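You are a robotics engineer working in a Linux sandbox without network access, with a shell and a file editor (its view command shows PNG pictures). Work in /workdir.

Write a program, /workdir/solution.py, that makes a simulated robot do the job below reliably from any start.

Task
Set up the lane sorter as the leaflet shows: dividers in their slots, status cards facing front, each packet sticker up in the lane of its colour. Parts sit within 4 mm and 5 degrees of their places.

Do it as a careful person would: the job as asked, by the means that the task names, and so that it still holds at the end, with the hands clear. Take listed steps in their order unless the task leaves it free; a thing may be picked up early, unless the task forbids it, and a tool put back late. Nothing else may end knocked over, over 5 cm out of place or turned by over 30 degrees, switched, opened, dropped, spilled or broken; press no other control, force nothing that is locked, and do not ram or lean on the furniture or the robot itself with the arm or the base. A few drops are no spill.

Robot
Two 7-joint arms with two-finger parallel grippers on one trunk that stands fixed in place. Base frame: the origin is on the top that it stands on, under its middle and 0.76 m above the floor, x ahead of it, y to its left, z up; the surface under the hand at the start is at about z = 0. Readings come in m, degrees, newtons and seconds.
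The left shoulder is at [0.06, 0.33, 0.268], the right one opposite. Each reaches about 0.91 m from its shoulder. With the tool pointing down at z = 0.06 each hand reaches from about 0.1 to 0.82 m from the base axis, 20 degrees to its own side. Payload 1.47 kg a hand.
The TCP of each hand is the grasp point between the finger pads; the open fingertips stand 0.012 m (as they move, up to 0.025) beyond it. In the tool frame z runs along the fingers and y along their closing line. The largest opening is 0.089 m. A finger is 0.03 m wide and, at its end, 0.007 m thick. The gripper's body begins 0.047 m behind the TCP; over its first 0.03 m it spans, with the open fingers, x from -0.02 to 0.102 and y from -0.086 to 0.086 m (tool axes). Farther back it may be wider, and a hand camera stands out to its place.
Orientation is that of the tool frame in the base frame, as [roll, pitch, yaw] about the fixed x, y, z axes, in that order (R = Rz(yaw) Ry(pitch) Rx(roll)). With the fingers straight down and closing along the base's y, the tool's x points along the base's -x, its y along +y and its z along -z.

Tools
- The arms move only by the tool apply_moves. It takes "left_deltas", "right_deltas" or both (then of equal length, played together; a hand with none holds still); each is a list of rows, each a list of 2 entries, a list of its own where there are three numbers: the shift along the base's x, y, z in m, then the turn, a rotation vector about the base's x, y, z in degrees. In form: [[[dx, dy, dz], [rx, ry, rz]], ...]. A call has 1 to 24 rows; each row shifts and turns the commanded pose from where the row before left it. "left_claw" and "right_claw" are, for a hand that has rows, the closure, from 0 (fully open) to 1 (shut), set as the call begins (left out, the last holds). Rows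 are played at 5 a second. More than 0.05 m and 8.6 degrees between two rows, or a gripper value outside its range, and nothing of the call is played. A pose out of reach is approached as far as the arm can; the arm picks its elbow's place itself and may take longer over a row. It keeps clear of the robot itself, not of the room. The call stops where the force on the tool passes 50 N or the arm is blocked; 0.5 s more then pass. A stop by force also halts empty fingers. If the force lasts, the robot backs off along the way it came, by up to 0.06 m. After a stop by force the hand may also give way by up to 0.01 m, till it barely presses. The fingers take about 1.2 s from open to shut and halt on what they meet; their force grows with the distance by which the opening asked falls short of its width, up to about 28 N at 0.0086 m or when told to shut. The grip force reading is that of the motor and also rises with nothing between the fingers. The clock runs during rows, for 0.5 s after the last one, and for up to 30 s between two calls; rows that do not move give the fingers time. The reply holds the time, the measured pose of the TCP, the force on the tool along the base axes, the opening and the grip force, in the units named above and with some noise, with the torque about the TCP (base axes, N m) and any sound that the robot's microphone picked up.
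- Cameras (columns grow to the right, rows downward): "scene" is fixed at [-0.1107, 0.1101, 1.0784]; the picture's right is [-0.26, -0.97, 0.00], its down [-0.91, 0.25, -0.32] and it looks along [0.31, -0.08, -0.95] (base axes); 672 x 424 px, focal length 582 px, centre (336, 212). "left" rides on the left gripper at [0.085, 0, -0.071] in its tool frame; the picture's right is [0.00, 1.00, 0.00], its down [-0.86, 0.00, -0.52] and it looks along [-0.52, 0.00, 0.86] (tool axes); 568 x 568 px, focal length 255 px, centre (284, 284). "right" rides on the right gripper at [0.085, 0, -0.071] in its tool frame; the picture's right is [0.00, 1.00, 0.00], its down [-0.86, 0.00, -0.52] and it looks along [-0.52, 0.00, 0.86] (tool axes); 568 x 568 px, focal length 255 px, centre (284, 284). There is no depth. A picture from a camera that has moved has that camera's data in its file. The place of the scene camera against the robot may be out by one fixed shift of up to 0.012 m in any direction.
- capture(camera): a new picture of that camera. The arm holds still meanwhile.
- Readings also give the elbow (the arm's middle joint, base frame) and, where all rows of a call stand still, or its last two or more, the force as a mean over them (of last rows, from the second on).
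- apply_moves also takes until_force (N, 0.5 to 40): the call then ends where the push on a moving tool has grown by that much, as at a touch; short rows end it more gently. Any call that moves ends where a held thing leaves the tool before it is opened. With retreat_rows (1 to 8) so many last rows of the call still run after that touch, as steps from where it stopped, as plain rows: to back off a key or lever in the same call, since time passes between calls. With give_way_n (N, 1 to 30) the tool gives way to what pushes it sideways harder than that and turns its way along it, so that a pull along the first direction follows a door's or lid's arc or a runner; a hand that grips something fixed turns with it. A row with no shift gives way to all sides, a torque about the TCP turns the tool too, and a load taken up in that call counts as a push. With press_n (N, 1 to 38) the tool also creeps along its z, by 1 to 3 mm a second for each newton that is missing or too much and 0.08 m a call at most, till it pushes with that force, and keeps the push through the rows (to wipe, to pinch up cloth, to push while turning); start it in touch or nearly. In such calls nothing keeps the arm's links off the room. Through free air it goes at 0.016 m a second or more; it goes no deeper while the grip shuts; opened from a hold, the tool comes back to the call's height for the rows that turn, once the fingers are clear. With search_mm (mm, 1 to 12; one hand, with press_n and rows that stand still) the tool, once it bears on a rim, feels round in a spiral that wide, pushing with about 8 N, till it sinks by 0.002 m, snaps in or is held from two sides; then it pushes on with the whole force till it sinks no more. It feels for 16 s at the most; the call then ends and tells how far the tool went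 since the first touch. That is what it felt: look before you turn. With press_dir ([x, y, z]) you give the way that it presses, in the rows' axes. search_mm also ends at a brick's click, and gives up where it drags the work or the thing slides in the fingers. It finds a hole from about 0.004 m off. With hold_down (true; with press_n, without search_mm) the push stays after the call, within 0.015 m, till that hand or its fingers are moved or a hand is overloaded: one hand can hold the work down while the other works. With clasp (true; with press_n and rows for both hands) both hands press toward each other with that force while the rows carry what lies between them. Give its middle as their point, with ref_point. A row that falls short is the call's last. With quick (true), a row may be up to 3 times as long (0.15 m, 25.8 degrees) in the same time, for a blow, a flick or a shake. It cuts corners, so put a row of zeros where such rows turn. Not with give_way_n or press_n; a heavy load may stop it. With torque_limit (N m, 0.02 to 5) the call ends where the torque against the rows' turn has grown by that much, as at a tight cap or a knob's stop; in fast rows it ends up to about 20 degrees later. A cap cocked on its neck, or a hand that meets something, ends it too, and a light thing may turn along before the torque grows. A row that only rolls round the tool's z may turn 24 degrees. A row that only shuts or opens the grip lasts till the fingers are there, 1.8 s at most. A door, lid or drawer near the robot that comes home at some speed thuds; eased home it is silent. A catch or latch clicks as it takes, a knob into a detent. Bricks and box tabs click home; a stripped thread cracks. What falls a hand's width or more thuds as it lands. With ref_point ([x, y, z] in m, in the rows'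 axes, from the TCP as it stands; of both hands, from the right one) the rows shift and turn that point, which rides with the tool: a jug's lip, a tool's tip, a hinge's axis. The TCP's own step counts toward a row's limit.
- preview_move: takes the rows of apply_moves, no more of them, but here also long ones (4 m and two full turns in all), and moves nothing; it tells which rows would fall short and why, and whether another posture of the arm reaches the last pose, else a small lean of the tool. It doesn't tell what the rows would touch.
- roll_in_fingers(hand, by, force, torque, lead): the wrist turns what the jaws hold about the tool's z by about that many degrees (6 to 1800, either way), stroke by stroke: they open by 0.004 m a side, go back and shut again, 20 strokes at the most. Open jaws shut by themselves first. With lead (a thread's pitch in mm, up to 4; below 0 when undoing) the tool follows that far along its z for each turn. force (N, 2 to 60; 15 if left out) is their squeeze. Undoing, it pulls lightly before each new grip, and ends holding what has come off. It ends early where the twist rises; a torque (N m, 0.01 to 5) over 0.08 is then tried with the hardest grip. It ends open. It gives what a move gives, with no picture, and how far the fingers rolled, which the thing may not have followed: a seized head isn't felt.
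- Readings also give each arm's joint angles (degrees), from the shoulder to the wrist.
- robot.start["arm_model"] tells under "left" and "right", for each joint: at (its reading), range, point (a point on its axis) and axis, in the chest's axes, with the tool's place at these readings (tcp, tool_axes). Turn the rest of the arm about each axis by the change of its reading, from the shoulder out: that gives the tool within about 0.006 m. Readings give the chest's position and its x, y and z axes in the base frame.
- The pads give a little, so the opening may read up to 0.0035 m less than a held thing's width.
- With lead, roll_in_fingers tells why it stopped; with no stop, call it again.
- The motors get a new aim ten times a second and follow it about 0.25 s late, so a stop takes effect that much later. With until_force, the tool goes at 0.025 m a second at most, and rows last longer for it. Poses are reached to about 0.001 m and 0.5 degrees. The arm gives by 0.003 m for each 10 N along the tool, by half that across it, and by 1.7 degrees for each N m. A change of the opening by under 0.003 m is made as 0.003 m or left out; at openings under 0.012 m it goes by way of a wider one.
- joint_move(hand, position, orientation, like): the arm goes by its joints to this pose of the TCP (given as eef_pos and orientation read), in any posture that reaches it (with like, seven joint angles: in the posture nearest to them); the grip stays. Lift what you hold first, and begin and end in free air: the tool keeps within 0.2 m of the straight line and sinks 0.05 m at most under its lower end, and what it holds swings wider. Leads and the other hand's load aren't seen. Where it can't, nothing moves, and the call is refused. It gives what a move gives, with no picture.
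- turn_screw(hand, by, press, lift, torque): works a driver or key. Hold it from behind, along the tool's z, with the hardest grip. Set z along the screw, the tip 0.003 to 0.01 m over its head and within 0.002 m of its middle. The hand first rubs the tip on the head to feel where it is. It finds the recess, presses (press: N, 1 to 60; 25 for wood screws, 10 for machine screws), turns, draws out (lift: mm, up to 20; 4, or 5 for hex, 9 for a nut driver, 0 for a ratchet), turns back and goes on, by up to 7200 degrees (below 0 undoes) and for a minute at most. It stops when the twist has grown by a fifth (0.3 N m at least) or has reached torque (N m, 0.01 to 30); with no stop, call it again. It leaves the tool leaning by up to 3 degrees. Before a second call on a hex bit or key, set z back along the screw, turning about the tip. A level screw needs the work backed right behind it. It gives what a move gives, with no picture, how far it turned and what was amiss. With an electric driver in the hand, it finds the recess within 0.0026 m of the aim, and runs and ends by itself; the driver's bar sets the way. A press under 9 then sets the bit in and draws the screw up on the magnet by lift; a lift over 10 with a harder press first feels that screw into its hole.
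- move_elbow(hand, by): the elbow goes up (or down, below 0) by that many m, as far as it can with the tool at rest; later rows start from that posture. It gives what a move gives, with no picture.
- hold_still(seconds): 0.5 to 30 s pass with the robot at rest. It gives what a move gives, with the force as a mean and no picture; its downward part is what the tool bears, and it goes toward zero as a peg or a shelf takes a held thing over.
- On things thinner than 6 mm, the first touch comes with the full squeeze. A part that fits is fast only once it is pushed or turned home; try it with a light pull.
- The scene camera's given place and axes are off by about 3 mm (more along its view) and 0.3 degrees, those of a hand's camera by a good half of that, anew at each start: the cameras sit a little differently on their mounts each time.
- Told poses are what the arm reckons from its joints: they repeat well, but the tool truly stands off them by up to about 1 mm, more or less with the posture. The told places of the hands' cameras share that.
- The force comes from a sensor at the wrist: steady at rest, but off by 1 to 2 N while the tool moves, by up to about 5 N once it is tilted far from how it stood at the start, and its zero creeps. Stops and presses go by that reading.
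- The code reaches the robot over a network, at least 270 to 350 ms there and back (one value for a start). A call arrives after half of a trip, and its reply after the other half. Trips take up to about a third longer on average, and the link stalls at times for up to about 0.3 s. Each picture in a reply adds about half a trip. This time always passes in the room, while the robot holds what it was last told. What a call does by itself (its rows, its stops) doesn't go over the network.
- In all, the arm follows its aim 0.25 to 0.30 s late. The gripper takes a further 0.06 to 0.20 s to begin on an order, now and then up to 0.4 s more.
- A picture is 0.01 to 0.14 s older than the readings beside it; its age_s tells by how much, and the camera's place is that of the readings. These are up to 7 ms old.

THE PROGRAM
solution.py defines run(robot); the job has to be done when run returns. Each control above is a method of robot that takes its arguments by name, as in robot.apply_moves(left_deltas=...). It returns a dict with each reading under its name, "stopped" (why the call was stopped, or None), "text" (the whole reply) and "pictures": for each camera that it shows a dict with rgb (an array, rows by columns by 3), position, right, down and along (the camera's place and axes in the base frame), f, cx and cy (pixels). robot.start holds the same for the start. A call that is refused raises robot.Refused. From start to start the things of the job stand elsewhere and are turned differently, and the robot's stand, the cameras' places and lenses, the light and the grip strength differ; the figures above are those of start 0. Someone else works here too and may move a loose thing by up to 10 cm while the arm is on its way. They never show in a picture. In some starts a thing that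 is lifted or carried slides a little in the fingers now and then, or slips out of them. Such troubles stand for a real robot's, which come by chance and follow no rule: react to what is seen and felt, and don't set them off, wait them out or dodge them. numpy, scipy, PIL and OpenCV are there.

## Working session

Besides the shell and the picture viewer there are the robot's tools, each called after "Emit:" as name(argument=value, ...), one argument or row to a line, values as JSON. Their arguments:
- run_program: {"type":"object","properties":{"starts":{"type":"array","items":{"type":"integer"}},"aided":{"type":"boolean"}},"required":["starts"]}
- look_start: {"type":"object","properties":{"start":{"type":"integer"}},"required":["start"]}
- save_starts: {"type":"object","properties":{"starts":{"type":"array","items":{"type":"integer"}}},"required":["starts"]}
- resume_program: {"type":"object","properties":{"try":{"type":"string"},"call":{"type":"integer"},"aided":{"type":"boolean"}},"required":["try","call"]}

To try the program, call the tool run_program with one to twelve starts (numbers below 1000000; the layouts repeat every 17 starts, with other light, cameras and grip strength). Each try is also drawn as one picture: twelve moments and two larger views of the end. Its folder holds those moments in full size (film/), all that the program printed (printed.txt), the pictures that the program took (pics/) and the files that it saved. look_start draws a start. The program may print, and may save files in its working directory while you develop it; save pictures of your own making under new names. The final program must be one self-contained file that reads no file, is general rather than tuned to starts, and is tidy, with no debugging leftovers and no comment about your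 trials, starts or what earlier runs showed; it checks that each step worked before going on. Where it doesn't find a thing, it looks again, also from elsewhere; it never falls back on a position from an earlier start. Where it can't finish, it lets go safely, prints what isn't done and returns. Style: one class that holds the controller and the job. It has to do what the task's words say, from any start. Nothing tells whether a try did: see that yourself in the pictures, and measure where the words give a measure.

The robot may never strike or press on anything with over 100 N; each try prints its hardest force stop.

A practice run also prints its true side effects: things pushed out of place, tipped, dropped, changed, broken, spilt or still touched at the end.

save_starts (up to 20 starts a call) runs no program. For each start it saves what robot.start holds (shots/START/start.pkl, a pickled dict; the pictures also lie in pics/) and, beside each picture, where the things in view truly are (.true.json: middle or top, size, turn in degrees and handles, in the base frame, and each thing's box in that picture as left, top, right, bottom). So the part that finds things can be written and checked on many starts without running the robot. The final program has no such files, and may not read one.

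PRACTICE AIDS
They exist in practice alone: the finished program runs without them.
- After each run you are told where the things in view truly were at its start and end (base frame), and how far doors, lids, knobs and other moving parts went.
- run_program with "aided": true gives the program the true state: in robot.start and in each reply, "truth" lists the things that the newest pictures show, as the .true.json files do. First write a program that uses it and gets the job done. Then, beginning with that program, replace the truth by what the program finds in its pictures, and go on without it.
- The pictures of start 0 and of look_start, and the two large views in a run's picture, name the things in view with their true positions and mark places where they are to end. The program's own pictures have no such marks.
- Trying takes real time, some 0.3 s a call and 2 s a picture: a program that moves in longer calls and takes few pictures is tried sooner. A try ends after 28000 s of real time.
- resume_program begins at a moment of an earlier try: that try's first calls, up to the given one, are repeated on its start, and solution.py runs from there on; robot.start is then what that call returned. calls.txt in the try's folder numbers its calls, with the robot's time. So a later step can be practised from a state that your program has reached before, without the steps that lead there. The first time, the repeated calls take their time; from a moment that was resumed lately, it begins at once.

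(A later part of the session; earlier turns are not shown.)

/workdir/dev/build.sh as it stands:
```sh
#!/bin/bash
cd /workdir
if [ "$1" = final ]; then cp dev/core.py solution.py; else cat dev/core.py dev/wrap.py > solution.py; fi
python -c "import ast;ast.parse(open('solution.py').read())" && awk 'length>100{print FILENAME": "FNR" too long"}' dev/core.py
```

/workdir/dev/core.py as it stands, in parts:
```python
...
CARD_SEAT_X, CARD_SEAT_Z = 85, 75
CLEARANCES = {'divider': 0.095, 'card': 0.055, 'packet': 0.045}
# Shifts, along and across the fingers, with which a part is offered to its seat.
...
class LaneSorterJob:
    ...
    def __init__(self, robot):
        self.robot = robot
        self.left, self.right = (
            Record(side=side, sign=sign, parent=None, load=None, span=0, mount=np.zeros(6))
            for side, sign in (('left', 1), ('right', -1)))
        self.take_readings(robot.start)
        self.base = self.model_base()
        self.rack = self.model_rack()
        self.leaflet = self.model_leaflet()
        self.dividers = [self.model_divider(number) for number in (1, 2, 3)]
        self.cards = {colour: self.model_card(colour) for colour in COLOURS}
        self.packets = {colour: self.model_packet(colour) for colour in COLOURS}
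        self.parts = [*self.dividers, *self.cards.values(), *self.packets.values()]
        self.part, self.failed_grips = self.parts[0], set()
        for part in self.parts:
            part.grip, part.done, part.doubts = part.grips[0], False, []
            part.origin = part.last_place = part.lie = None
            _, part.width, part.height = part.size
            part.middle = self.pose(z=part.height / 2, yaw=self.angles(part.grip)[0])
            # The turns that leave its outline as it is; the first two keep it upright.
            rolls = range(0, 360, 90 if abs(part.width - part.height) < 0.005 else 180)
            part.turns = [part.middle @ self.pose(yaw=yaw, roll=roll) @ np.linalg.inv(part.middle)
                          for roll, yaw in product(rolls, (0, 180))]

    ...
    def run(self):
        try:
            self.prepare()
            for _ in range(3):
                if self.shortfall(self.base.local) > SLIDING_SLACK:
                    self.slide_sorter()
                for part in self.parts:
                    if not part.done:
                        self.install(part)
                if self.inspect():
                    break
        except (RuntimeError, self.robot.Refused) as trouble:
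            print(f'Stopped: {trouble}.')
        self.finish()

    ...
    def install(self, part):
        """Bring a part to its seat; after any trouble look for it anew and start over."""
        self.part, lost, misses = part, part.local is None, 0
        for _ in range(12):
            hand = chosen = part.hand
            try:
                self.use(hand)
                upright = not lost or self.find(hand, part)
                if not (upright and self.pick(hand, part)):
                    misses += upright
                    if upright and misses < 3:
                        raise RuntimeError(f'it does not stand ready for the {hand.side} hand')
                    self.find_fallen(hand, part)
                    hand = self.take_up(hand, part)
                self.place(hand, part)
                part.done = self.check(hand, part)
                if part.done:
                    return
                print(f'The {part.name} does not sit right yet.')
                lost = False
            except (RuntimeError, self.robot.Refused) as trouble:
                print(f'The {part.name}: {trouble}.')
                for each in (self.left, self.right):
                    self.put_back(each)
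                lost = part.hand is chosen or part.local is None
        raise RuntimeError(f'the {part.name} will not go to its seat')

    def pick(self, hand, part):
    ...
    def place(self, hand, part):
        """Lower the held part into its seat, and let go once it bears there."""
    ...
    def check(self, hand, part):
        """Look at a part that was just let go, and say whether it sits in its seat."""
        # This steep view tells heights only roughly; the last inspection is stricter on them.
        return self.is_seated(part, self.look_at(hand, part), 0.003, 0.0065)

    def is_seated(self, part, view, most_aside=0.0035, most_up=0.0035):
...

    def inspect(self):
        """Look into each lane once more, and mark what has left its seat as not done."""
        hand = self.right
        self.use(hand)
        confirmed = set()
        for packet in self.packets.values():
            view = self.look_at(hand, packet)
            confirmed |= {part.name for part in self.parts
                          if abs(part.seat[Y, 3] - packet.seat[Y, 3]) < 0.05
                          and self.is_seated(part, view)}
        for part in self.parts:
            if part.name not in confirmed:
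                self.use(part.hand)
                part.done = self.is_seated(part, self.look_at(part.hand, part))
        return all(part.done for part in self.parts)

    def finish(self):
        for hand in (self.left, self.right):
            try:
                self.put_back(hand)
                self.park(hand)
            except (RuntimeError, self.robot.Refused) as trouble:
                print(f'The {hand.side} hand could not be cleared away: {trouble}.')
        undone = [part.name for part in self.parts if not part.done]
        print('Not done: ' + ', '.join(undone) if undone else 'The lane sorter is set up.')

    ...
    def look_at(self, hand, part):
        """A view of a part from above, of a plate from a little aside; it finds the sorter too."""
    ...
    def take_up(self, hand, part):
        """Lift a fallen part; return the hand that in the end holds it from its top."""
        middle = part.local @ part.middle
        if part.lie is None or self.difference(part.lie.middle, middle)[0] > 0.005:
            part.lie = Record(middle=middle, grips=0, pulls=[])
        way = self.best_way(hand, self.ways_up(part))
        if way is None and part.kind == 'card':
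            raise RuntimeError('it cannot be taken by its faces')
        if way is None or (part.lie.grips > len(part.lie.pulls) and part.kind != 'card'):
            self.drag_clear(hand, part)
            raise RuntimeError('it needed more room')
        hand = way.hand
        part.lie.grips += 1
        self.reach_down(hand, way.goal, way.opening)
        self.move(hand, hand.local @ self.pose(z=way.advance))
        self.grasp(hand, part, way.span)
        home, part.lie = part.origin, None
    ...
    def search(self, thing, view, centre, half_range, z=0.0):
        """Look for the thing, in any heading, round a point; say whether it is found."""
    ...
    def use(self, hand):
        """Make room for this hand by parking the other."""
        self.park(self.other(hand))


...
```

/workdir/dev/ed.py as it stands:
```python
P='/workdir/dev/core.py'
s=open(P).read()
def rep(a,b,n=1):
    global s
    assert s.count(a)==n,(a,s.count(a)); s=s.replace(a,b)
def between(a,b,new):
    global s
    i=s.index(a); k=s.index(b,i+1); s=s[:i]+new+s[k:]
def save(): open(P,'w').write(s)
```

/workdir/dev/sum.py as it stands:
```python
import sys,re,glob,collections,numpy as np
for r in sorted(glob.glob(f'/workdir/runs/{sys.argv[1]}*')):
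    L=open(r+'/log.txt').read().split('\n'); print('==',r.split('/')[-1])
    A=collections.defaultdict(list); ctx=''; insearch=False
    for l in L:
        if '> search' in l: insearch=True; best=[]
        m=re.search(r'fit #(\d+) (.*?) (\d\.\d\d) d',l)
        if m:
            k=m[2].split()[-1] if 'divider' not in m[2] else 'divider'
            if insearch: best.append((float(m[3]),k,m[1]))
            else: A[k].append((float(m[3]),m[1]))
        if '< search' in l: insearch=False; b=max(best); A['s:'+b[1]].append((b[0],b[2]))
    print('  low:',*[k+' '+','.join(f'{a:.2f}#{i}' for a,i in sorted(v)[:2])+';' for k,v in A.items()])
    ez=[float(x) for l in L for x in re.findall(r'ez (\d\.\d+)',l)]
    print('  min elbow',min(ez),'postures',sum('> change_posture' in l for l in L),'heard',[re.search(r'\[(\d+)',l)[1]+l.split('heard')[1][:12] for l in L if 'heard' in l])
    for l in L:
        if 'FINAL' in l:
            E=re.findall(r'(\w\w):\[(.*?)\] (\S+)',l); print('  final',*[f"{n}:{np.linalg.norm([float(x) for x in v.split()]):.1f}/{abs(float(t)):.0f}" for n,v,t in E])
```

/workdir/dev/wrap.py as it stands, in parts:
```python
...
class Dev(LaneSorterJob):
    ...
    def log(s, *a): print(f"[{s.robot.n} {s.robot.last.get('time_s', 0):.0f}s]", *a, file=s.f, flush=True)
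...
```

```bash
cd /workdir/dev && grep -c "> hand_over" ../runs/055*/log.txt; cat > /tmp/e4.py <<'EOF'
import sys; sys.path.insert(0,'/workdir/dev')
import ed; from ed import *
rep("""            part.grip, part.done, part.doubts = part.grips[0], False, []
""","""            part.grip, part.done, part.doubts, part.tries = part.grips[0], False, [], TRIES
""")
rep("""CLEARANCES = {""","""TRIES = 14  # for each part
CLEARANCES = {""")
rep("""                    if not part.done:
                        self.install(part)
""","""                    self.install(part)
""")
rep("""        for _ in range(12):
            hand = chosen = part.hand
""","""        while part.tries and not part.done:
            part.tries -= 1
            hand = chosen = part.hand
""")
rep("""                part.done = self.check(hand, part)
                if part.done:
                    return
                print(f'The {part.name} does not sit right yet.')
                lost = False
""","""                part.done, lost = self.check(hand, part), False
                if not part.done:
                    print(f'The {part.name} does not sit right yet.')
""")
rep("""        raise RuntimeError(f'the {part.name} will not go to its seat')
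""","")
between("    def inspect(self):","    def finish(self):",'''    def inspect(self):
        """Look into each lane once more; say whether all that was installed is still in place."""
        installed = [part for part in self.parts if part.done]
        self.use(self.right)
        confirmed = set()
        for packet in self.packets.values():
            if packet.done:
                view = self.look_at(self.right, packet)
                confirmed |= {part.name for part in installed
                              if abs(part.seat[Y, 3] - packet.seat[Y, 3]) < 0.05
                              and self.is_seated(part, view)}
        for part in installed:
            if part.name not in confirmed:
                self.use(part.hand)
                part.done = self.is_seated(part, self.look_at(part.hand, part))
        return all(part.done for part in installed)

''')
rep("""        if way is None and part.kind == 'card':
            raise""","""        if way is None and part.kind == 'card':
            part.tries = min(part.tries, 3)
            raise""")
save()
EOF
python /tmp/e4.py && ./build.sh && sed -n 150,190p core.py
```

```text
../runs/055_start153/log.txt:2
../runs/055_start154/log.txt:0
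../runs/055_start155/log.txt:0
../runs/055_start157/log.txt:0
../runs/055_start158/log.txt:0
../runs/055_start159/log.txt:0
../runs/055_start160/log.txt:0
../runs/055_start161/log.txt:0
../runs/055_start164/log.txt:0
../runs/055_start165/log.txt:0
../runs/055_start169/log.txt:0
../runs/055_start172/log.txt:0
            if self.fit_mount(hand, views):
                return
            self.locate(hand, self.base, (x, y))
        raise RuntimeError(f'the views of the {hand.side} camera do not agree')

    def read_leaflet(self):
        """The colours of the lanes from left to right, from the leaflet's view from above."""
        x, y = self.base.local[:2, 3]
        for ahead, aside in ((0.14, -0.05), (0.2, -0.1), (0.08, 0.05), (0.14, -0.2), (0.14, 0.2)):
            self.travel(self.right, self.pose(min(x + ahead, 0.48), y + aside, 0.32, 0, -20))
            view = self.look(self.right)
            if not self.search(self.leaflet, view, (x + 0.2, y), 0.22):
                continue
            maps = self.colour_maps(view)
            pixels = self.project(view, self.carry(self.leaflet.local, self.leaflet.stickers))
            for order in permutations(COLOURS):
                if all(self.lookup(maps[colour], pixel) > 0.3
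                       for colour, pixel in zip(order, pixels)):
                    return order
        raise RuntimeError('the leaflet cannot be read')

    def install(self, part):
        """Bring a part to its seat; after any trouble look for it anew and start over."""
        self.part, lost, misses = part, part.local is None, 0
        while part.tries and not part.done:
            part.tries -= 1
            hand = chosen = part.hand
            try:
                self.use(hand)
                upright = not lost or self.find(hand, part)
                if not (upright and self.pick(hand, part)):
                    misses += upright
                    if upright and misses < 3:
                        raise RuntimeError(f'it does not stand ready for the {hand.side} hand')
                    self.find_fallen(hand, part)
                    hand = self.take_up(hand, part)
                self.place(hand, part)
                part.done, lost = self.check(hand, part), False
                if not part.done:
                    print(f'The {part.name} does not sit right yet.')
            except (RuntimeError, self.robot.Refused) as trouble:
```

Emit:
run_program(
  starts=[170,171,173,174,175,176,177,178,179,181,183,184],
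  aided=true,
)

```text
start 170: the program ran to its end; ended at 638 s after 468 calls; force stops 0; side effects: none; picture: runs/056_start170/film.png
truly, at the start (base frame, m): lane sorter base middle [0.199, -0.021, 0.053], turned -92.0 degrees; short lane divider middle [0.301, 0.411, 0.042], turned -90.0 degrees; short lane divider middle [0.3, 0.366, 0.042], turned -90.0 degrees; short lane divider middle [0.3, 0.321, 0.042], turned -90.0 degrees; yellow status card middle [0.275, 0.248, 0.039], turned -90.0 degrees; blue status card middle [0.375, 0.247, 0.039], turned -90.0 degrees; green status card middle [0.225, 0.248, 0.039], turned -90.0 degrees; red status card middle [0.325, 0.248, 0.039], turned -90.0 degrees; yellow-stickered packet middle [0.404, -0.418, 0.024], turned -83.0 degrees; blue-stickered packet middle [0.238, -0.353, 0.02], turned -83.0 degrees; green-stickered packet middle [0.249, -0.438, 0.022], turned -83.0 degrees; red-stickered packet middle [0.393, -0.333, 0.027], turned -83.0 degrees; lane sorter leaflet middle [0.504, -0.038, 0.133], turned -92.0 degrees; status card middle [0.602, 0.379, 0.033], turned -91.0 degrees; divider rack middle [0.3, 0.316, 0.014], turned -90.0 degrees; left end divider middle [0.445, 0.494, 0.045], turned -91.0 degrees
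truly, at the end (base frame, m): lane sorter base middle [0.199, -0.021, 0.053], turned -92.0 degrees; short lane divider middle [0.201, 0.073, 0.047], turned -92.0 degrees; short lane divider middle [0.198, -0.021, 0.047], turned -92.0 degrees; short lane divider middle [0.195, -0.116, 0.047], turned -92.0 degrees; yellow status card middle [0.287, 0.119, 0.105], turned -92.0 degrees; blue status card middle [0.284, 0.024, 0.105], turned -92.0 degrees; green status card middle [0.281, -0.071, 0.105], turned -92.0 degrees; red status card middle [0.279, -0.167, 0.105], turned -92.0 degrees; yellow-stickered packet middle [0.203, 0.121, 0.034], turned -92.0 degrees; blue-stickered packet middle [0.199, 0.025, 0.03], turned -92.0 degrees; green-stickered packet middle [0.197, -0.069, 0.032], turned -92.0 degrees; red-stickered packet middle [0.193, -0.164, 0.037], turned -92.0 degrees; status card middle [0.388, -0.585, 0.033], turned -90.0 degrees; status card middle [0.188, -0.585, 0.033], turned -90.0 degrees; left end divider middle [0.445, 0.494, 0.045], turned -91.0 degrees; packet tray middle [0.321, -0.386, 0.007], turned -83.0 degrees
Lanes from left to right: yellow, blue, green, red
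The lane sorter is set up.

start 171: the program ran to its end; ended at 615 s after 462 calls; force stops 0; side effects: none; picture: runs/056_start171/film.png
truly, at the start (base frame, m): lane sorter base middle [0.241, -0.033, 0.053], turned -101.0 degrees; short lane divider middle [0.257, 0.411, 0.042], turned -89.0 degrees; short lane divider middle [0.258, 0.366, 0.042], turned -89.0 degrees; short lane divider middle [0.258, 0.321, 0.042], turned -89.0 degrees; yellow status card middle [0.234, 0.248, 0.039], turned -89.0 degrees; blue status card middle [0.334, 0.249, 0.039], turned -89.0 degrees; green status card middle [0.184, 0.248, 0.039], turned -89.0 degrees; red status card middle [0.284, 0.249, 0.039], turned -89.0 degrees; yellow-stickered packet middle [0.403, -0.432, 0.024], turned -91.0 degrees; blue-stickered packet middle [0.249, -0.342, 0.02], turned -91.0 degrees; green-stickered packet middle [0.247, -0.428, 0.022], turned -91.0 degrees; red-stickered packet middle [0.405, -0.346, 0.027], turned -91.0 degrees; lane sorter leaflet middle [0.513, -0.041, 0.133], turned -93.0 degrees; divider rack middle [0.258, 0.316, 0.014], turned -89.0 degrees; status card middle [0.602, 0.378, 0.033], turned -91.0 degrees; pending sign stand middle [0.663, 0.377, 0.026], turned -91.0 degrees
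truly, at the end (base frame, m): lane sorter base middle [0.241, -0.033, 0.053], turned -101.0 degrees; short lane divider middle [0.259, 0.06, 0.047], turned -101.0 degrees; short lane divider middle [0.241, -0.033, 0.047], turned -101.0 degrees; short lane divider middle [0.222, -0.126, 0.047], turned -101.0 degrees; yellow status card middle [0.351, 0.09, 0.105], turned -101.0 degrees; blue status card middle [0.333, -0.002, 0.105], turned -101.0 degrees; green status card middle [0.314, -0.095, 0.105], turned -101.0 degrees; red status card middle [0.296, -0.189, 0.105], turned -101.0 degrees; yellow-stickered packet middle [0.266, 0.107, 0.034], turned -101.0 degrees; blue-stickered packet middle [0.249, 0.014, 0.03], turned -101.0 degrees; green-stickered packet middle [0.231, -0.079, 0.032], turned -101.0 degrees; red-stickered packet middle [0.213, -0.172, 0.037], turned -101.0 degrees; status card middle [0.388, -0.585, 0.033], turned -90.0 degrees; status card middle [0.188, -0.585, 0.033], turned -90.0 degrees; left end divider middle [0.445, 0.494, 0.045], turned -91.0 degrees; divider rack middle [0.256, 0.316, 0.014], turned -90.0 degrees
Lanes from left to right: yellow, blue, green, red
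The lane sorter is set up.

start 173: the program ran to its end; ended at 607 s after 463 calls; force stops 0; side effects: none; picture: runs/056_start173/film.png
truly, at the start (base frame, m): lane sorter base middle [0.314, 0.071, 0.053], turned -85.0 degrees; short lane divider middle [0.34, 0.505, 0.042], turned -90.0 degrees; short lane divider middle [0.34, 0.46, 0.042], turned -90.0 degrees; short lane divider middle [0.34, 0.415, 0.042], turned -90.0 degrees; yellow status card middle [0.315, 0.342, 0.039], turned -90.0 degrees; blue status card middle [0.415, 0.342, 0.039], turned -90.0 degrees; green status card middle [0.265, 0.342, 0.039], turned -90.0 degrees; red status card middle [0.365, 0.342, 0.039], turned -90.0 degrees; yellow-stickered packet middle [0.462, -0.339, 0.024], turned -97.0 degrees; blue-stickered packet middle [0.318, -0.235, 0.02], turned -97.0 degrees; green-stickered packet middle [0.308, -0.321, 0.022], turned -97.0 degrees; red-stickered packet middle [0.473, -0.254, 0.027], turned -97.0 degrees; lane sorter leaflet middle [0.549, 0.065, 0.133], turned -88.0 degrees; left end divider middle [0.495, 0.594, 0.045], turned -91.0 degrees; divider rack middle [0.34, 0.41, 0.014], turned -90.0 degrees; status card middle [0.652, 0.478, 0.033], turned -91.0 degrees
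truly, at the end (base frame, m): lane sorter base middle [0.314, 0.071, 0.053], turned -85.0 degrees; short lane divider middle [0.305, 0.165, 0.047], turned -85.0 degrees; short lane divider middle [0.312, 0.071, 0.047], turned -85.0 degrees; short lane divider middle [0.322, -0.024, 0.047], turned -85.0 degrees; yellow status card middle [0.386, 0.22, 0.105], turned -85.0 degrees; blue status card middle [0.394, 0.125, 0.105], turned -85.0 degrees; green status card middle [0.402, 0.031, 0.105], turned -85.0 degrees; red status card middle [0.41, -0.063, 0.105], turned -85.0 degrees; yellow-stickered packet middle [0.3, 0.214, 0.034], turned -85.0 degrees; blue-stickered packet middle [0.308, 0.117, 0.03], turned -85.0 degrees; green-stickered packet middle [0.317, 0.024, 0.032], turned -85.0 degrees; red-stickered packet middle [0.325, -0.071, 0.037], turned -85.0 degrees; status card middle [0.238, -0.485, 0.033], turned -90.0 degrees; in-progress sign stand middle [0.299, -0.485, 0.026], turned -90.0 degrees; status card middle [0.438, -0.485, 0.033], turned -90.0 degrees; divider rack middle [0.341, 0.41, 0.014], turned -90.0 degrees
Lanes from left to right: yellow, blue, green, red
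The green packet: it slipped out of the fingers.
The lane sorter is set up.

start 174: the program ran to its end; ended at 617 s after 450 calls; force stops 0; side effects: none; picture: runs/056_start174/film.png
truly, at the start (base frame, m): lane sorter base middle [0.259, -0.1, 0.053], turned -81.0 degrees; short lane divider middle [0.381, 0.358, 0.042], turned -91.0 degrees; short lane divider middle [0.38, 0.313, 0.042], turned -91.0 degrees; short lane divider middle [0.38, 0.268, 0.042], turned -91.0 degrees; yellow status card middle [0.353, 0.196, 0.039], turned -91.0 degrees; blue status card middle [0.453, 0.194, 0.039], turned -91.0 degrees; green status card middle [0.303, 0.196, 0.039], turned -91.0 degrees; red status card middle [0.403, 0.195, 0.039], turned -91.0 degrees; yellow-stickered packet middle [0.484, -0.472, 0.024], turned -90.0 degrees; blue-stickered packet middle [0.329, -0.385, 0.02], turned -90.0 degrees; green-stickered packet middle [0.328, -0.471, 0.022], turned -90.0 degrees; red-stickered packet middle [0.485, -0.386, 0.027], turned -90.0 degrees; lane sorter leaflet middle [0.571, -0.093, 0.133], turned -92.0 degrees; divider rack middle [0.38, 0.263, 0.014], turned -91.0 degrees; packet tray middle [0.407, -0.428, 0.007], turned -90.0 degrees
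truly, at the end (base frame, m): lane sorter base middle [0.259, -0.1, 0.053], turned -81.0 degrees; short lane divider middle [0.243, -0.006, 0.047], turned -81.0 degrees; short lane divider middle [0.257, -0.1, 0.047], turned -81.0 degrees; short lane divider middle [0.271, -0.194, 0.047], turned -81.0 degrees; yellow status card middle [0.32, 0.053, 0.105], turned -81.0 degrees; blue status card middle [0.334, -0.04, 0.105], turned -81.0 degrees; green status card middle [0.349, -0.133, 0.105], turned -81.0 degrees; red status card middle [0.363, -0.228, 0.105], turned -82.0 degrees; yellow-stickered packet middle [0.236, 0.042, 0.034], turned -81.0 degrees; blue-stickered packet middle [0.25, -0.053, 0.03], turned -82.0 degrees; green-stickered packet middle [0.265, -0.145, 0.032], turned -81.0 degrees; red-stickered packet middle [0.279, -0.241, 0.037], turned -81.0 degrees; status card middle [0.238, -0.635, 0.033], turned -90.0 degrees; in-progress sign stand middle [0.299, -0.635, 0.026], turned -90.0 degrees; status card middle [0.438, -0.635, 0.033], turned -90.0 degrees; divider rack middle [0.379, 0.263, 0.014], turned -91.0 degrees
Lanes from left to right: yellow, blue, green, red
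The lane sorter is set up.

start 175: the program ran to its end; ended at 598 s after 446 calls; force stops 0; side effects: none; picture: runs/056_start175/film.png
truly, at the start (base frame, m): lane sorter base middle [0.359, 0.014, 0.053], turned -98.0 degrees; short lane divider middle [0.34, 0.455, 0.042], turned -90.0 degrees; short lane divider middle [0.34, 0.41, 0.042], turned -90.0 degrees; short lane divider middle [0.34, 0.365, 0.042], turned -90.0 degrees; yellow status card middle [0.315, 0.292, 0.039], turned -90.0 degrees; blue status card middle [0.415, 0.292, 0.039], turned -90.0 degrees; green status card middle [0.265, 0.292, 0.039], turned -90.0 degrees; red status card middle [0.365, 0.292, 0.039], turned -90.0 degrees; yellow-stickered packet middle [0.465, -0.353, 0.024], turned -90.0 degrees; blue-stickered packet middle [0.309, -0.268, 0.02], turned -90.0 degrees; green-stickered packet middle [0.309, -0.354, 0.022], turned -90.0 degrees; red-stickered packet middle [0.465, -0.267, 0.027], turned -90.0 degrees; tall carton middle [0.367, 0.795, 0.143], turned -97.0 degrees; lane sorter leaflet middle [0.598, 0.032, 0.133], turned -90.0 degrees; left end divider middle [0.495, 0.544, 0.045], turned -91.0 degrees; divider rack middle [0.34, 0.36, 0.014], turned -90.0 degrees
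truly, at the end (base frame, m): lane sorter base middle [0.359, 0.014, 0.053], turned -98.0 degrees; short lane divider middle [0.37, 0.108, 0.047], turned -98.0 degrees; short lane divider middle [0.357, 0.015, 0.047], turned -98.0 degrees; short lane divider middle [0.344, -0.079, 0.047], turned -98.0 degrees; yellow status card middle [0.461, 0.144, 0.105], turned -98.0 degrees; blue status card middle [0.448, 0.05, 0.105], turned -97.0 degrees; green status card middle [0.435, -0.044, 0.105], turned -97.0 degrees; red status card middle [0.422, -0.138, 0.105], turned -97.0 degrees; yellow-stickered packet middle [0.377, 0.156, 0.034], turned -98.0 degrees; blue-stickered packet middle [0.364, 0.063, 0.03], turned -98.0 degrees; green-stickered packet middle [0.349, -0.032, 0.032], turned -98.0 degrees; red-stickered packet middle [0.337, -0.126, 0.037], turned -98.0 degrees; status card middle [0.238, -0.535, 0.033], turned -90.0 degrees; in-progress sign stand middle [0.299, -0.535, 0.026], turned -90.0 degrees; status card middle [0.438, -0.535, 0.033], turned -90.0 degrees; divider rack middle [0.339, 0.36, 0.014], turned -90.0 degrees
Lanes from left to right: yellow, blue, green, red
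The lane sorter is set up.

start 176: the program ran to its end; ended at 686 s after 492 calls; force stops 0; side effects: none; picture: runs/056_start176/film.png
truly, at the start (base frame, m): lane sorter base middle [0.209, -0.049, 0.053], turned -85.0 degrees; short lane divider middle [0.29, 0.405, 0.042], turned -90.0 degrees; short lane divider middle [0.29, 0.36, 0.042], turned -90.0 degrees; short lane divider middle [0.29, 0.315, 0.042], turned -90.0 degrees; yellow status card middle [0.265, 0.242, 0.039], turned -90.0 degrees; blue status card middle [0.365, 0.242, 0.039], turned -90.0 degrees; green status card middle [0.215, 0.242, 0.039], turned -90.0 degrees; red status card middle [0.315, 0.242, 0.039], turned -90.0 degrees; yellow-stickered packet middle [0.408, -0.428, 0.024], turned -88.0 degrees; blue-stickered packet middle [0.249, -0.349, 0.02], turned -88.0 degrees; green-stickered packet middle [0.252, -0.435, 0.022], turned -88.0 degrees; red-stickered packet middle [0.405, -0.342, 0.027], turned -88.0 degrees; lane sorter leaflet middle [0.522, -0.031, 0.133], turned -89.0 degrees; divider rack middle [0.29, 0.31, 0.014], turned -90.0 degrees; status card middle [0.602, 0.378, 0.033], turned -91.0 degrees; left end divider middle [0.445, 0.494, 0.045], turned -91.0 degrees
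truly, at the end (base frame, m): lane sorter base middle [0.209, -0.049, 0.053], turned -85.0 degrees; short lane divider middle [0.199, 0.045, 0.047], turned -85.0 degrees; short lane divider middle [0.207, -0.049, 0.047], turned -85.0 degrees; short lane divider middle [0.216, -0.144, 0.047], turned -85.0 degrees; yellow status card middle [0.281, 0.099, 0.105], turned -85.0 degrees; blue status card middle [0.289, 0.004, 0.105], turned -85.0 degrees; green status card middle [0.296, -0.09, 0.105], turned -85.0 degrees; red status card middle [0.305, -0.183, 0.105], turned -85.0 degrees; yellow-stickered packet middle [0.196, 0.092, 0.034], turned -85.0 degrees; blue-stickered packet middle [0.204, -0.002, 0.03], turned -85.0 degrees; green-stickered packet middle [0.213, -0.097, 0.032], turned -85.0 degrees; red-stickered packet middle [0.22, -0.192, 0.037], turned -85.0 degrees; status card middle [0.388, -0.585, 0.033], turned -90.0 degrees; status card middle [0.188, -0.585, 0.033], turned -90.0 degrees; divider rack middle [0.29, 0.31, 0.014], turned -90.0 degrees; in-progress sign stand middle [0.249, -0.585, 0.026], turned -90.0 degrees
Lanes from left to right: yellow, blue, green, red
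The blue card did not come to rest in its seat; lifting it again.
The blue card did not come to rest in its seat; lifting it again.
The blue card did not come to rest in its seat; lifting it again.
The lane sorter is set up.

start 177: the program ran to its end; ended at 621 s after 447 calls; force stops 0; side effects: none; picture: runs/056_start177/film.png
truly, at the start (base frame, m): lane sorter base middle [0.364, -0.039, 0.053], turned -95.0 degrees; short lane divider middle [0.34, 0.405, 0.042], turned -90.0 degrees; short lane divider middle [0.34, 0.36, 0.042], turned -90.0 degrees; short lane divider middle [0.34, 0.315, 0.042], turned -90.0 degrees; yellow status card middle [0.315, 0.242, 0.039], turned -90.0 degrees; blue status card middle [0.415, 0.242, 0.039], turned -90.0 degrees; green status card middle [0.265, 0.242, 0.039], turned -90.0 degrees; red status card middle [0.365, 0.242, 0.039], turned -90.0 degrees; yellow-stickered packet middle [0.428, -0.419, 0.024], turned -81.0 degrees; blue-stickered packet middle [0.261, -0.357, 0.02], turned -81.0 degrees; green-stickered packet middle [0.274, -0.442, 0.022], turned -81.0 degrees; red-stickered packet middle [0.415, -0.333, 0.027], turned -81.0 degrees; lane sorter leaflet middle [0.581, -0.03, 0.133], turned -90.0 degrees; packet tray middle [0.345, -0.388, 0.007], turned -81.0 degrees; divider rack middle [0.34, 0.31, 0.014], turned -90.0 degrees
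truly, at the end (base frame, m): lane sorter base middle [0.364, -0.039, 0.053], turned -95.0 degrees; short lane divider middle [0.37, 0.056, 0.047], turned -95.0 degrees; short lane divider middle [0.363, -0.038, 0.047], turned -95.0 degrees; short lane divider middle [0.356, -0.133, 0.047], turned -95.0 degrees; yellow status card middle [0.459, 0.097, 0.105], turned -94.0 degrees; blue status card middle [0.451, 0.001, 0.105], turned -95.0 degrees; green status card middle [0.443, -0.093, 0.105], turned -94.0 degrees; red status card middle [0.436, -0.187, 0.105], turned -94.0 degrees; yellow-stickered packet middle [0.373, 0.104, 0.034], turned -94.0 degrees; blue-stickered packet middle [0.366, 0.01, 0.03], turned -95.0 degrees; green-stickered packet middle [0.358, -0.086, 0.032], turned -94.0 degrees; red-stickered packet middle [0.35, -0.18, 0.037], turned -95.0 degrees; status card middle [0.238, -0.585, 0.033], turned -90.0 degrees; in-progress sign stand middle [0.299, -0.585, 0.026], turned -90.0 degrees; status card middle [0.438, -0.585, 0.033], turned -90.0 degrees; divider rack middle [0.34, 0.31, 0.014], turned -90.0 degrees
Lanes from left to right: yellow, blue, green, red
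The lane sorter is set up.

start 178: the program ran to its end; ended at 641 s after 472 calls; force stops 0; side effects: none; picture: runs/056_start178/film.png
truly, at the start (base frame, m): lane sorter base middle [0.265, 0.018, 0.053], turned -136.0 degrees; short lane divider middle [0.34, 0.462, 0.042], turned -90.0 degrees; short lane divider middle [0.34, 0.417, 0.042], turned -90.0 degrees; short lane divider middle [0.34, 0.372, 0.042], turned -90.0 degrees; yellow status card middle [0.316, 0.299, 0.039], turned -90.0 degrees; blue status card middle [0.416, 0.3, 0.039], turned -90.0 degrees; green status card middle [0.266, 0.299, 0.039], turned -90.0 degrees; red status card middle [0.366, 0.3, 0.039], turned -90.0 degrees; yellow-stickered packet middle [0.411, -0.383, 0.024], turned -89.0 degrees; blue-stickered packet middle [0.254, -0.299, 0.02], turned -89.0 degrees; green-stickered packet middle [0.255, -0.385, 0.022], turned -89.0 degrees; red-stickered packet middle [0.41, -0.297, 0.027], turned -89.0 degrees; lane sorter leaflet middle [0.593, 0.002, 0.133], turned -91.0 degrees; tall carton middle [0.367, 0.795, 0.143], turned -97.0 degrees; big yellow-taped carton middle [0.602, 0.797, 0.387], turned -102.0 degrees; left end divider middle [0.495, 0.544, 0.045], turned -91.0 degrees
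truly, at the end (base frame, m): lane sorter base middle [0.265, 0.018, 0.053], turned -136.0 degrees; short lane divider middle [0.332, 0.085, 0.047], turned -136.0 degrees; short lane divider middle [0.263, 0.019, 0.047], turned -136.0 degrees; short lane divider middle [0.195, -0.047, 0.047], turned -136.0 degrees; yellow status card middle [0.425, 0.055, 0.105], turned -136.0 degrees; blue status card middle [0.358, -0.009, 0.105], turned -136.0 degrees; green status card middle [0.289, -0.076, 0.105], turned -136.0 degrees; red status card middle [0.22, -0.142, 0.105], turned -136.0 degrees; yellow-stickered packet middle [0.367, 0.117, 0.034], turned -136.0 degrees; blue-stickered packet middle [0.298, 0.053, 0.03], turned -136.0 degrees; green-stickered packet middle [0.229, -0.013, 0.032], turned -136.0 degrees; red-stickered packet middle [0.161, -0.079, 0.037], turned -136.0 degrees; status card middle [0.238, -0.535, 0.033], turned -90.0 degrees; in-progress sign stand middle [0.299, -0.535, 0.026], turned -90.0 degrees; status card middle [0.438, -0.535, 0.033], turned -90.0 degrees; packet tray middle [0.332, -0.341, 0.007], turned -89.0 degrees
Lanes from left to right: yellow, blue, green, red
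The lane sorter is set up.

start 179: the program ran to its end; ended at 622 s after 455 calls; force stops 0; side effects: none; picture: runs/056_start179/film.png
truly, at the start (base frame, m): lane sorter base middle [0.271, 0.013, 0.053], turned 123.0 degrees; short lane divider middle [0.34, 0.455, 0.042], turned -90.0 degrees; short lane divider middle [0.34, 0.41, 0.042], turned -90.0 degrees; short lane divider middle [0.34, 0.365, 0.042], turned -90.0 degrees; yellow status card middle [0.315, 0.292, 0.039], turned -90.0 degrees; blue status card middle [0.415, 0.292, 0.039], turned -90.0 degrees; green status card middle [0.265, 0.292, 0.039], turned -90.0 degrees; red status card middle [0.365, 0.292, 0.039], turned -90.0 degrees; yellow-stickered packet middle [0.463, -0.357, 0.024], turned -90.0 degrees; blue-stickered packet middle [0.307, -0.271, 0.02], turned -90.0 degrees; green-stickered packet middle [0.307, -0.357, 0.022], turned -90.0 degrees; red-stickered packet middle [0.463, -0.271, 0.027], turned -90.0 degrees; divider rack middle [0.34, 0.36, 0.014], turned -90.0 degrees; lane sorter leaflet middle [0.581, 0.035, 0.133], turned -87.0 degrees; status card middle [0.652, 0.428, 0.033], turned -91.0 degrees; left end divider middle [0.495, 0.544, 0.045], turned -91.0 degrees
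truly, at the end (base frame, m): lane sorter base middle [0.271, 0.013, 0.053], turned 123.0 degrees; short lane divider middle [0.325, -0.065, 0.047], turned 124.0 degrees; short lane divider middle [0.273, 0.014, 0.047], turned 124.0 degrees; short lane divider middle [0.22, 0.093, 0.047], turned 123.0 degrees; yellow status card middle [0.279, -0.151, 0.105], turned 123.0 degrees; blue status card middle [0.227, -0.072, 0.105], turned 123.0 degrees; green status card middle [0.175, 0.007, 0.105], turned 123.0 degrees; red status card middle [0.123, 0.085, 0.105], turned 123.0 degrees; yellow-stickered packet middle [0.351, -0.104, 0.034], turned 124.0 degrees; blue-stickered packet middle [0.298, -0.025, 0.03], turned 124.0 degrees; green-stickered packet middle [0.246, 0.054, 0.032], turned 123.0 degrees; red-stickered packet middle [0.195, 0.133, 0.037], turned 124.0 degrees; status card middle [0.238, -0.535, 0.033], turned -90.0 degrees; in-progress sign stand middle [0.299, -0.535, 0.026], turned -90.0 degrees; status card middle [0.438, -0.535, 0.033], turned -90.0 degrees; divider rack middle [0.341, 0.36, 0.014], turned -90.0 degrees
Lanes from left to right: yellow, blue, green, red
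The lane sorter is set up.

start 181: the program ran to its end; ended at 606 s after 458 calls; force stops 0; side effects: none; picture: runs/056_start181/film.png
truly, at the start (base frame, m): lane sorter base middle [0.232, -0.04, 0.053], turned -63.0 degrees; short lane divider middle [0.29, 0.405, 0.042], turned -90.0 degrees; short lane divider middle [0.29, 0.36, 0.042], turned -90.0 degrees; short lane divider middle [0.29, 0.315, 0.042], turned -90.0 degrees; yellow status card middle [0.265, 0.242, 0.039], turned -90.0 degrees; blue status card middle [0.365, 0.242, 0.039], turned -90.0 degrees; green status card middle [0.215, 0.242, 0.039], turned -90.0 degrees; red status card middle [0.315, 0.242, 0.039], turned -90.0 degrees; yellow-stickered packet middle [0.39, -0.432, 0.024], turned -94.0 degrees; blue-stickered packet middle [0.241, -0.335, 0.02], turned -94.0 degrees; green-stickered packet middle [0.235, -0.42, 0.022], turned -94.0 degrees; red-stickered packet middle [0.397, -0.346, 0.027], turned -94.0 degrees; lane sorter leaflet middle [0.531, -0.023, 0.133], turned -88.0 degrees; divider rack middle [0.29, 0.31, 0.014], turned -90.0 degrees; packet tray middle [0.316, -0.383, 0.007], turned -94.0 degrees; crumpled green bag middle [0.74, -0.334, 0.03], turned -104.0 degrees
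truly, at the end (base frame, m): lane sorter base middle [0.232, -0.04, 0.053], turned -63.0 degrees; short lane divider middle [0.188, 0.044, 0.047], turned -63.0 degrees; short lane divider middle [0.231, -0.04, 0.047], turned -63.0 degrees; short lane divider middle [0.274, -0.125, 0.047], turned -63.0 degrees; yellow status card middle [0.242, 0.126, 0.105], turned -63.0 degrees; blue status card middle [0.285, 0.041, 0.105], turned -63.0 degrees; green status card middle [0.329, -0.044, 0.105], turned -63.0 degrees; red status card middle [0.371, -0.128, 0.105], turned -63.0 degrees; yellow-stickered packet middle [0.168, 0.087, 0.034], turned -63.0 degrees; blue-stickered packet middle [0.209, 0.003, 0.03], turned -63.0 degrees; green-stickered packet middle [0.252, -0.082, 0.032], turned -63.0 degrees; red-stickered packet middle [0.296, -0.167, 0.037], turned -63.0 degrees; status card middle [0.388, -0.585, 0.033], turned -90.0 degrees; status card middle [0.188, -0.585, 0.033], turned -90.0 degrees; divider rack middle [0.289, 0.31, 0.014], turned -90.0 degrees; in-progress sign stand middle [0.249, -0.585, 0.026], turned -90.0 degrees
Lanes from left to right: yellow, blue, green, red
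The lane sorter is set up.

start 183: the program ran to its end; ended at 705 s after 501 calls; force stops 0; side effects: none; picture: runs/056_start183/film.png
truly, at the start (base frame, m): lane sorter base middle [0.199, 0.01, 0.053], turned 99.0 degrees; short lane divider middle [0.34, 0.455, 0.042], turned -90.0 degrees; short lane divider middle [0.34, 0.41, 0.042], turned -90.0 degrees; short lane divider middle [0.34, 0.365, 0.042], turned -90.0 degrees; yellow status card middle [0.315, 0.292, 0.039], turned -90.0 degrees; blue status card middle [0.415, 0.292, 0.039], turned -90.0 degrees; green status card middle [0.265, 0.292, 0.039], turned -90.0 degrees; red status card middle [0.365, 0.292, 0.039], turned -90.0 degrees; yellow-stickered packet middle [0.442, -0.385, 0.024], turned -91.0 degrees; blue-stickered packet middle [0.287, -0.298, 0.02], turned -91.0 degrees; green-stickered packet middle [0.286, -0.384, 0.022], turned -91.0 degrees; red-stickered packet middle [0.443, -0.299, 0.027], turned -91.0 degrees; lane sorter leaflet middle [0.513, 0.001, 0.133], turned -101.0 degrees; divider rack middle [0.34, 0.36, 0.014], turned -90.0 degrees; left end divider middle [0.495, 0.544, 0.045], turned -91.0 degrees; status card middle [0.652, 0.428, 0.033], turned -91.0 degrees
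truly, at the end (base frame, m): lane sorter base middle [0.199, 0.01, 0.053], turned 99.0 degrees; short lane divider middle [0.215, -0.083, 0.047], turned 99.0 degrees; short lane divider middle [0.201, 0.01, 0.047], turned 99.0 degrees; short lane divider middle [0.186, 0.104, 0.047], turned 99.0 degrees; yellow status card middle [0.138, -0.143, 0.105], turned 99.0 degrees; blue status card middle [0.123, -0.049, 0.105], turned 99.0 degrees; green status card middle [0.108, 0.044, 0.105], turned 99.0 degrees; red status card middle [0.094, 0.138, 0.105], turned 99.0 degrees; yellow-stickered packet middle [0.223, -0.13, 0.034], turned 99.0 degrees; blue-stickered packet middle [0.208, -0.036, 0.03], turned 99.0 degrees; green-stickered packet middle [0.193, 0.057, 0.032], turned 99.0 degrees; red-stickered packet middle [0.178, 0.151, 0.037], turned 99.0 degrees; status card middle [0.238, -0.535, 0.033], turned -90.0 degrees; in-progress sign stand middle [0.299, -0.535, 0.026], turned -90.0 degrees; status card middle [0.438, -0.535, 0.033], turned -90.0 degrees; divider rack middle [0.341, 0.359, 0.014], turned -90.0 degrees
Lanes from left to right: yellow, blue, green, red
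The red packet: it does not stand ready for the right hand.
The fingers met something on their way to the red packet.
The red packet: it does not stand ready for the right hand.
The lane sorter is set up.

start 184: the program ran to its end; ended at 701 s after 474 calls; force stops 0; side effects: none; picture: runs/056_start184/film.png
truly, at the start (base frame, m): lane sorter base middle [0.26, -0.043, 0.053], turned 104.0 degrees; short lane divider middle [0.29, 0.405, 0.042], turned -90.0 degrees; short lane divider middle [0.29, 0.36, 0.042], turned -90.0 degrees; short lane divider middle [0.29, 0.315, 0.042], turned -90.0 degrees; yellow status card middle [0.265, 0.242, 0.039], turned -90.0 degrees; blue status card middle [0.365, 0.242, 0.039], turned -90.0 degrees; green status card middle [0.215, 0.242, 0.039], turned -90.0 degrees; red status card middle [0.315, 0.242, 0.039], turned -90.0 degrees; yellow-stickered packet middle [0.458, -0.431, 0.024], turned -89.0 degrees; blue-stickered packet middle [0.301, -0.347, 0.02], turned -89.0 degrees; green-stickered packet middle [0.302, -0.433, 0.022], turned -89.0 degrees; red-stickered packet middle [0.457, -0.345, 0.027], turned -89.0 degrees; lane sorter leaflet middle [0.529, -0.006, 0.133], turned -94.0 degrees; status card middle [0.602, 0.378, 0.033], turned -91.0 degrees; divider rack middle [0.29, 0.31, 0.014], turned -90.0 degrees; pending sign stand middle [0.663, 0.377, 0.026], turned -91.0 degrees
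truly, at the end (base frame, m): lane sorter base middle [0.26, -0.043, 0.053], turned 104.0 degrees; short lane divider middle [0.286, -0.135, 0.047], turned 104.0 degrees; short lane divider middle [0.261, -0.043, 0.047], turned 104.0 degrees; short lane divider middle [0.237, 0.049, 0.047], turned 104.0 degrees; yellow status card middle [0.214, -0.201, 0.105], turned 104.0 degrees; blue status card middle [0.19, -0.11, 0.105], turned 104.0 degrees; green status card middle [0.167, -0.018, 0.105], turned 104.0 degrees; red status card middle [0.144, 0.073, 0.105], turned 104.0 degrees; yellow-stickered packet middle [0.296, -0.181, 0.034], turned 105.0 degrees; blue-stickered packet middle [0.272, -0.088, 0.03], turned 105.0 degrees; green-stickered packet middle [0.249, 0.004, 0.032], turned 105.0 degrees; red-stickered packet middle [0.225, 0.095, 0.037], turned 105.0 degrees; status card middle [0.388, -0.585, 0.033], turned -90.0 degrees; status card middle [0.188, -0.585, 0.033], turned -90.0 degrees; divider rack middle [0.29, 0.31, 0.014], turned -90.0 degrees; in-progress sign stand middle [0.249, -0.585, 0.026], turned -90.0 degrees
Lanes from left to right: yellow, blue, green, red
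The yellow card did not come to rest in its seat; lifting it again.
The lane sorter is set up.
```

```bash
cd /workdir; python dev/sum.py 056 | grep -E "final" | awk '{m=0; for(i=2;i<=NF;i++){split($i,a,"[:/]"); if(a[2]+0>m){m=a[2]+0;n=a[1]}} printf "%s %s; ", n, m}'; echo; cat > /tmp/st3.py <<'EOF'
import glob,re,sys,collections
C=collections.Counter()
for r in sorted(sum([glob.glob(f'runs/{p}*') for p in sys.argv[1:]],[])):
    L=open(r+'/log.txt').read().split('\n'); cur=None
    for l in L:
        m=re.search(r'> place (\w+) (.*)',l)
        if m: cur=[m[1],m[2]]
        if cur and 'stopped in row' in l and 'force' in l:
            m=re.search(r'off \[(.*?)\]',l); cur.append(round(float(m[1].split()[2])))
        if cur and ('> check' in l or '! place' in l):
            k='divider' if 'divider' in cur[1] else cur[1].split()[1]
            C[k,len(cur)-2]+=1
            if len(cur)>3: print(r[5:],cur)
            cur=None
print(sorted(C.items()))
EOF
python /tmp/st3.py 044 054 055 056
```

```text
bp 1.6; yp 1.4; bp 1.6; gp 2.1; gp 2.6; bc 1.7; yp 2.7; yc 1.8; yp 2.6; yp 1.7; bc 1.1; d3 2.1; 
044_start102 ['left', 'yellow card', 32, 6]
044_start108 ['left', 'red card', 6, 11]
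044_start111 ['left', 'yellow card', 6, 9]
054_start129 ['right', 'green card', 32, 36, 21]
054_start163 ['left', 'green card', 35, 7]
054_start166 ['left', 'green card', 33, 6]
054_start166 ['left', 'red card', 33, 6]
054_start167 ['left', 'green card', 32, 30, 32, 6]
054_start27 ['left', 'yellow card', 35, 38, 9]
054_start27 ['left', 'red card', 32, 6]
055_start153 ['right', 'blue packet', 17, 14]
055_start164 ['left', 'green card', 32, 6]
056_start176 ['left', 'blue card', 32, 30, 27]
056_start184 ['left', 'yellow card', 6, 6]
[(('card', 0), 1), (('card', 1), 176), (('card', 2), 9), (('card', 3), 3), (('card', 4), 1), (('divider', 0), 4), (('divider', 1), 142), (('packet', 0), 3), (('packet', 1), 184), (('packet', 2), 1)]
```

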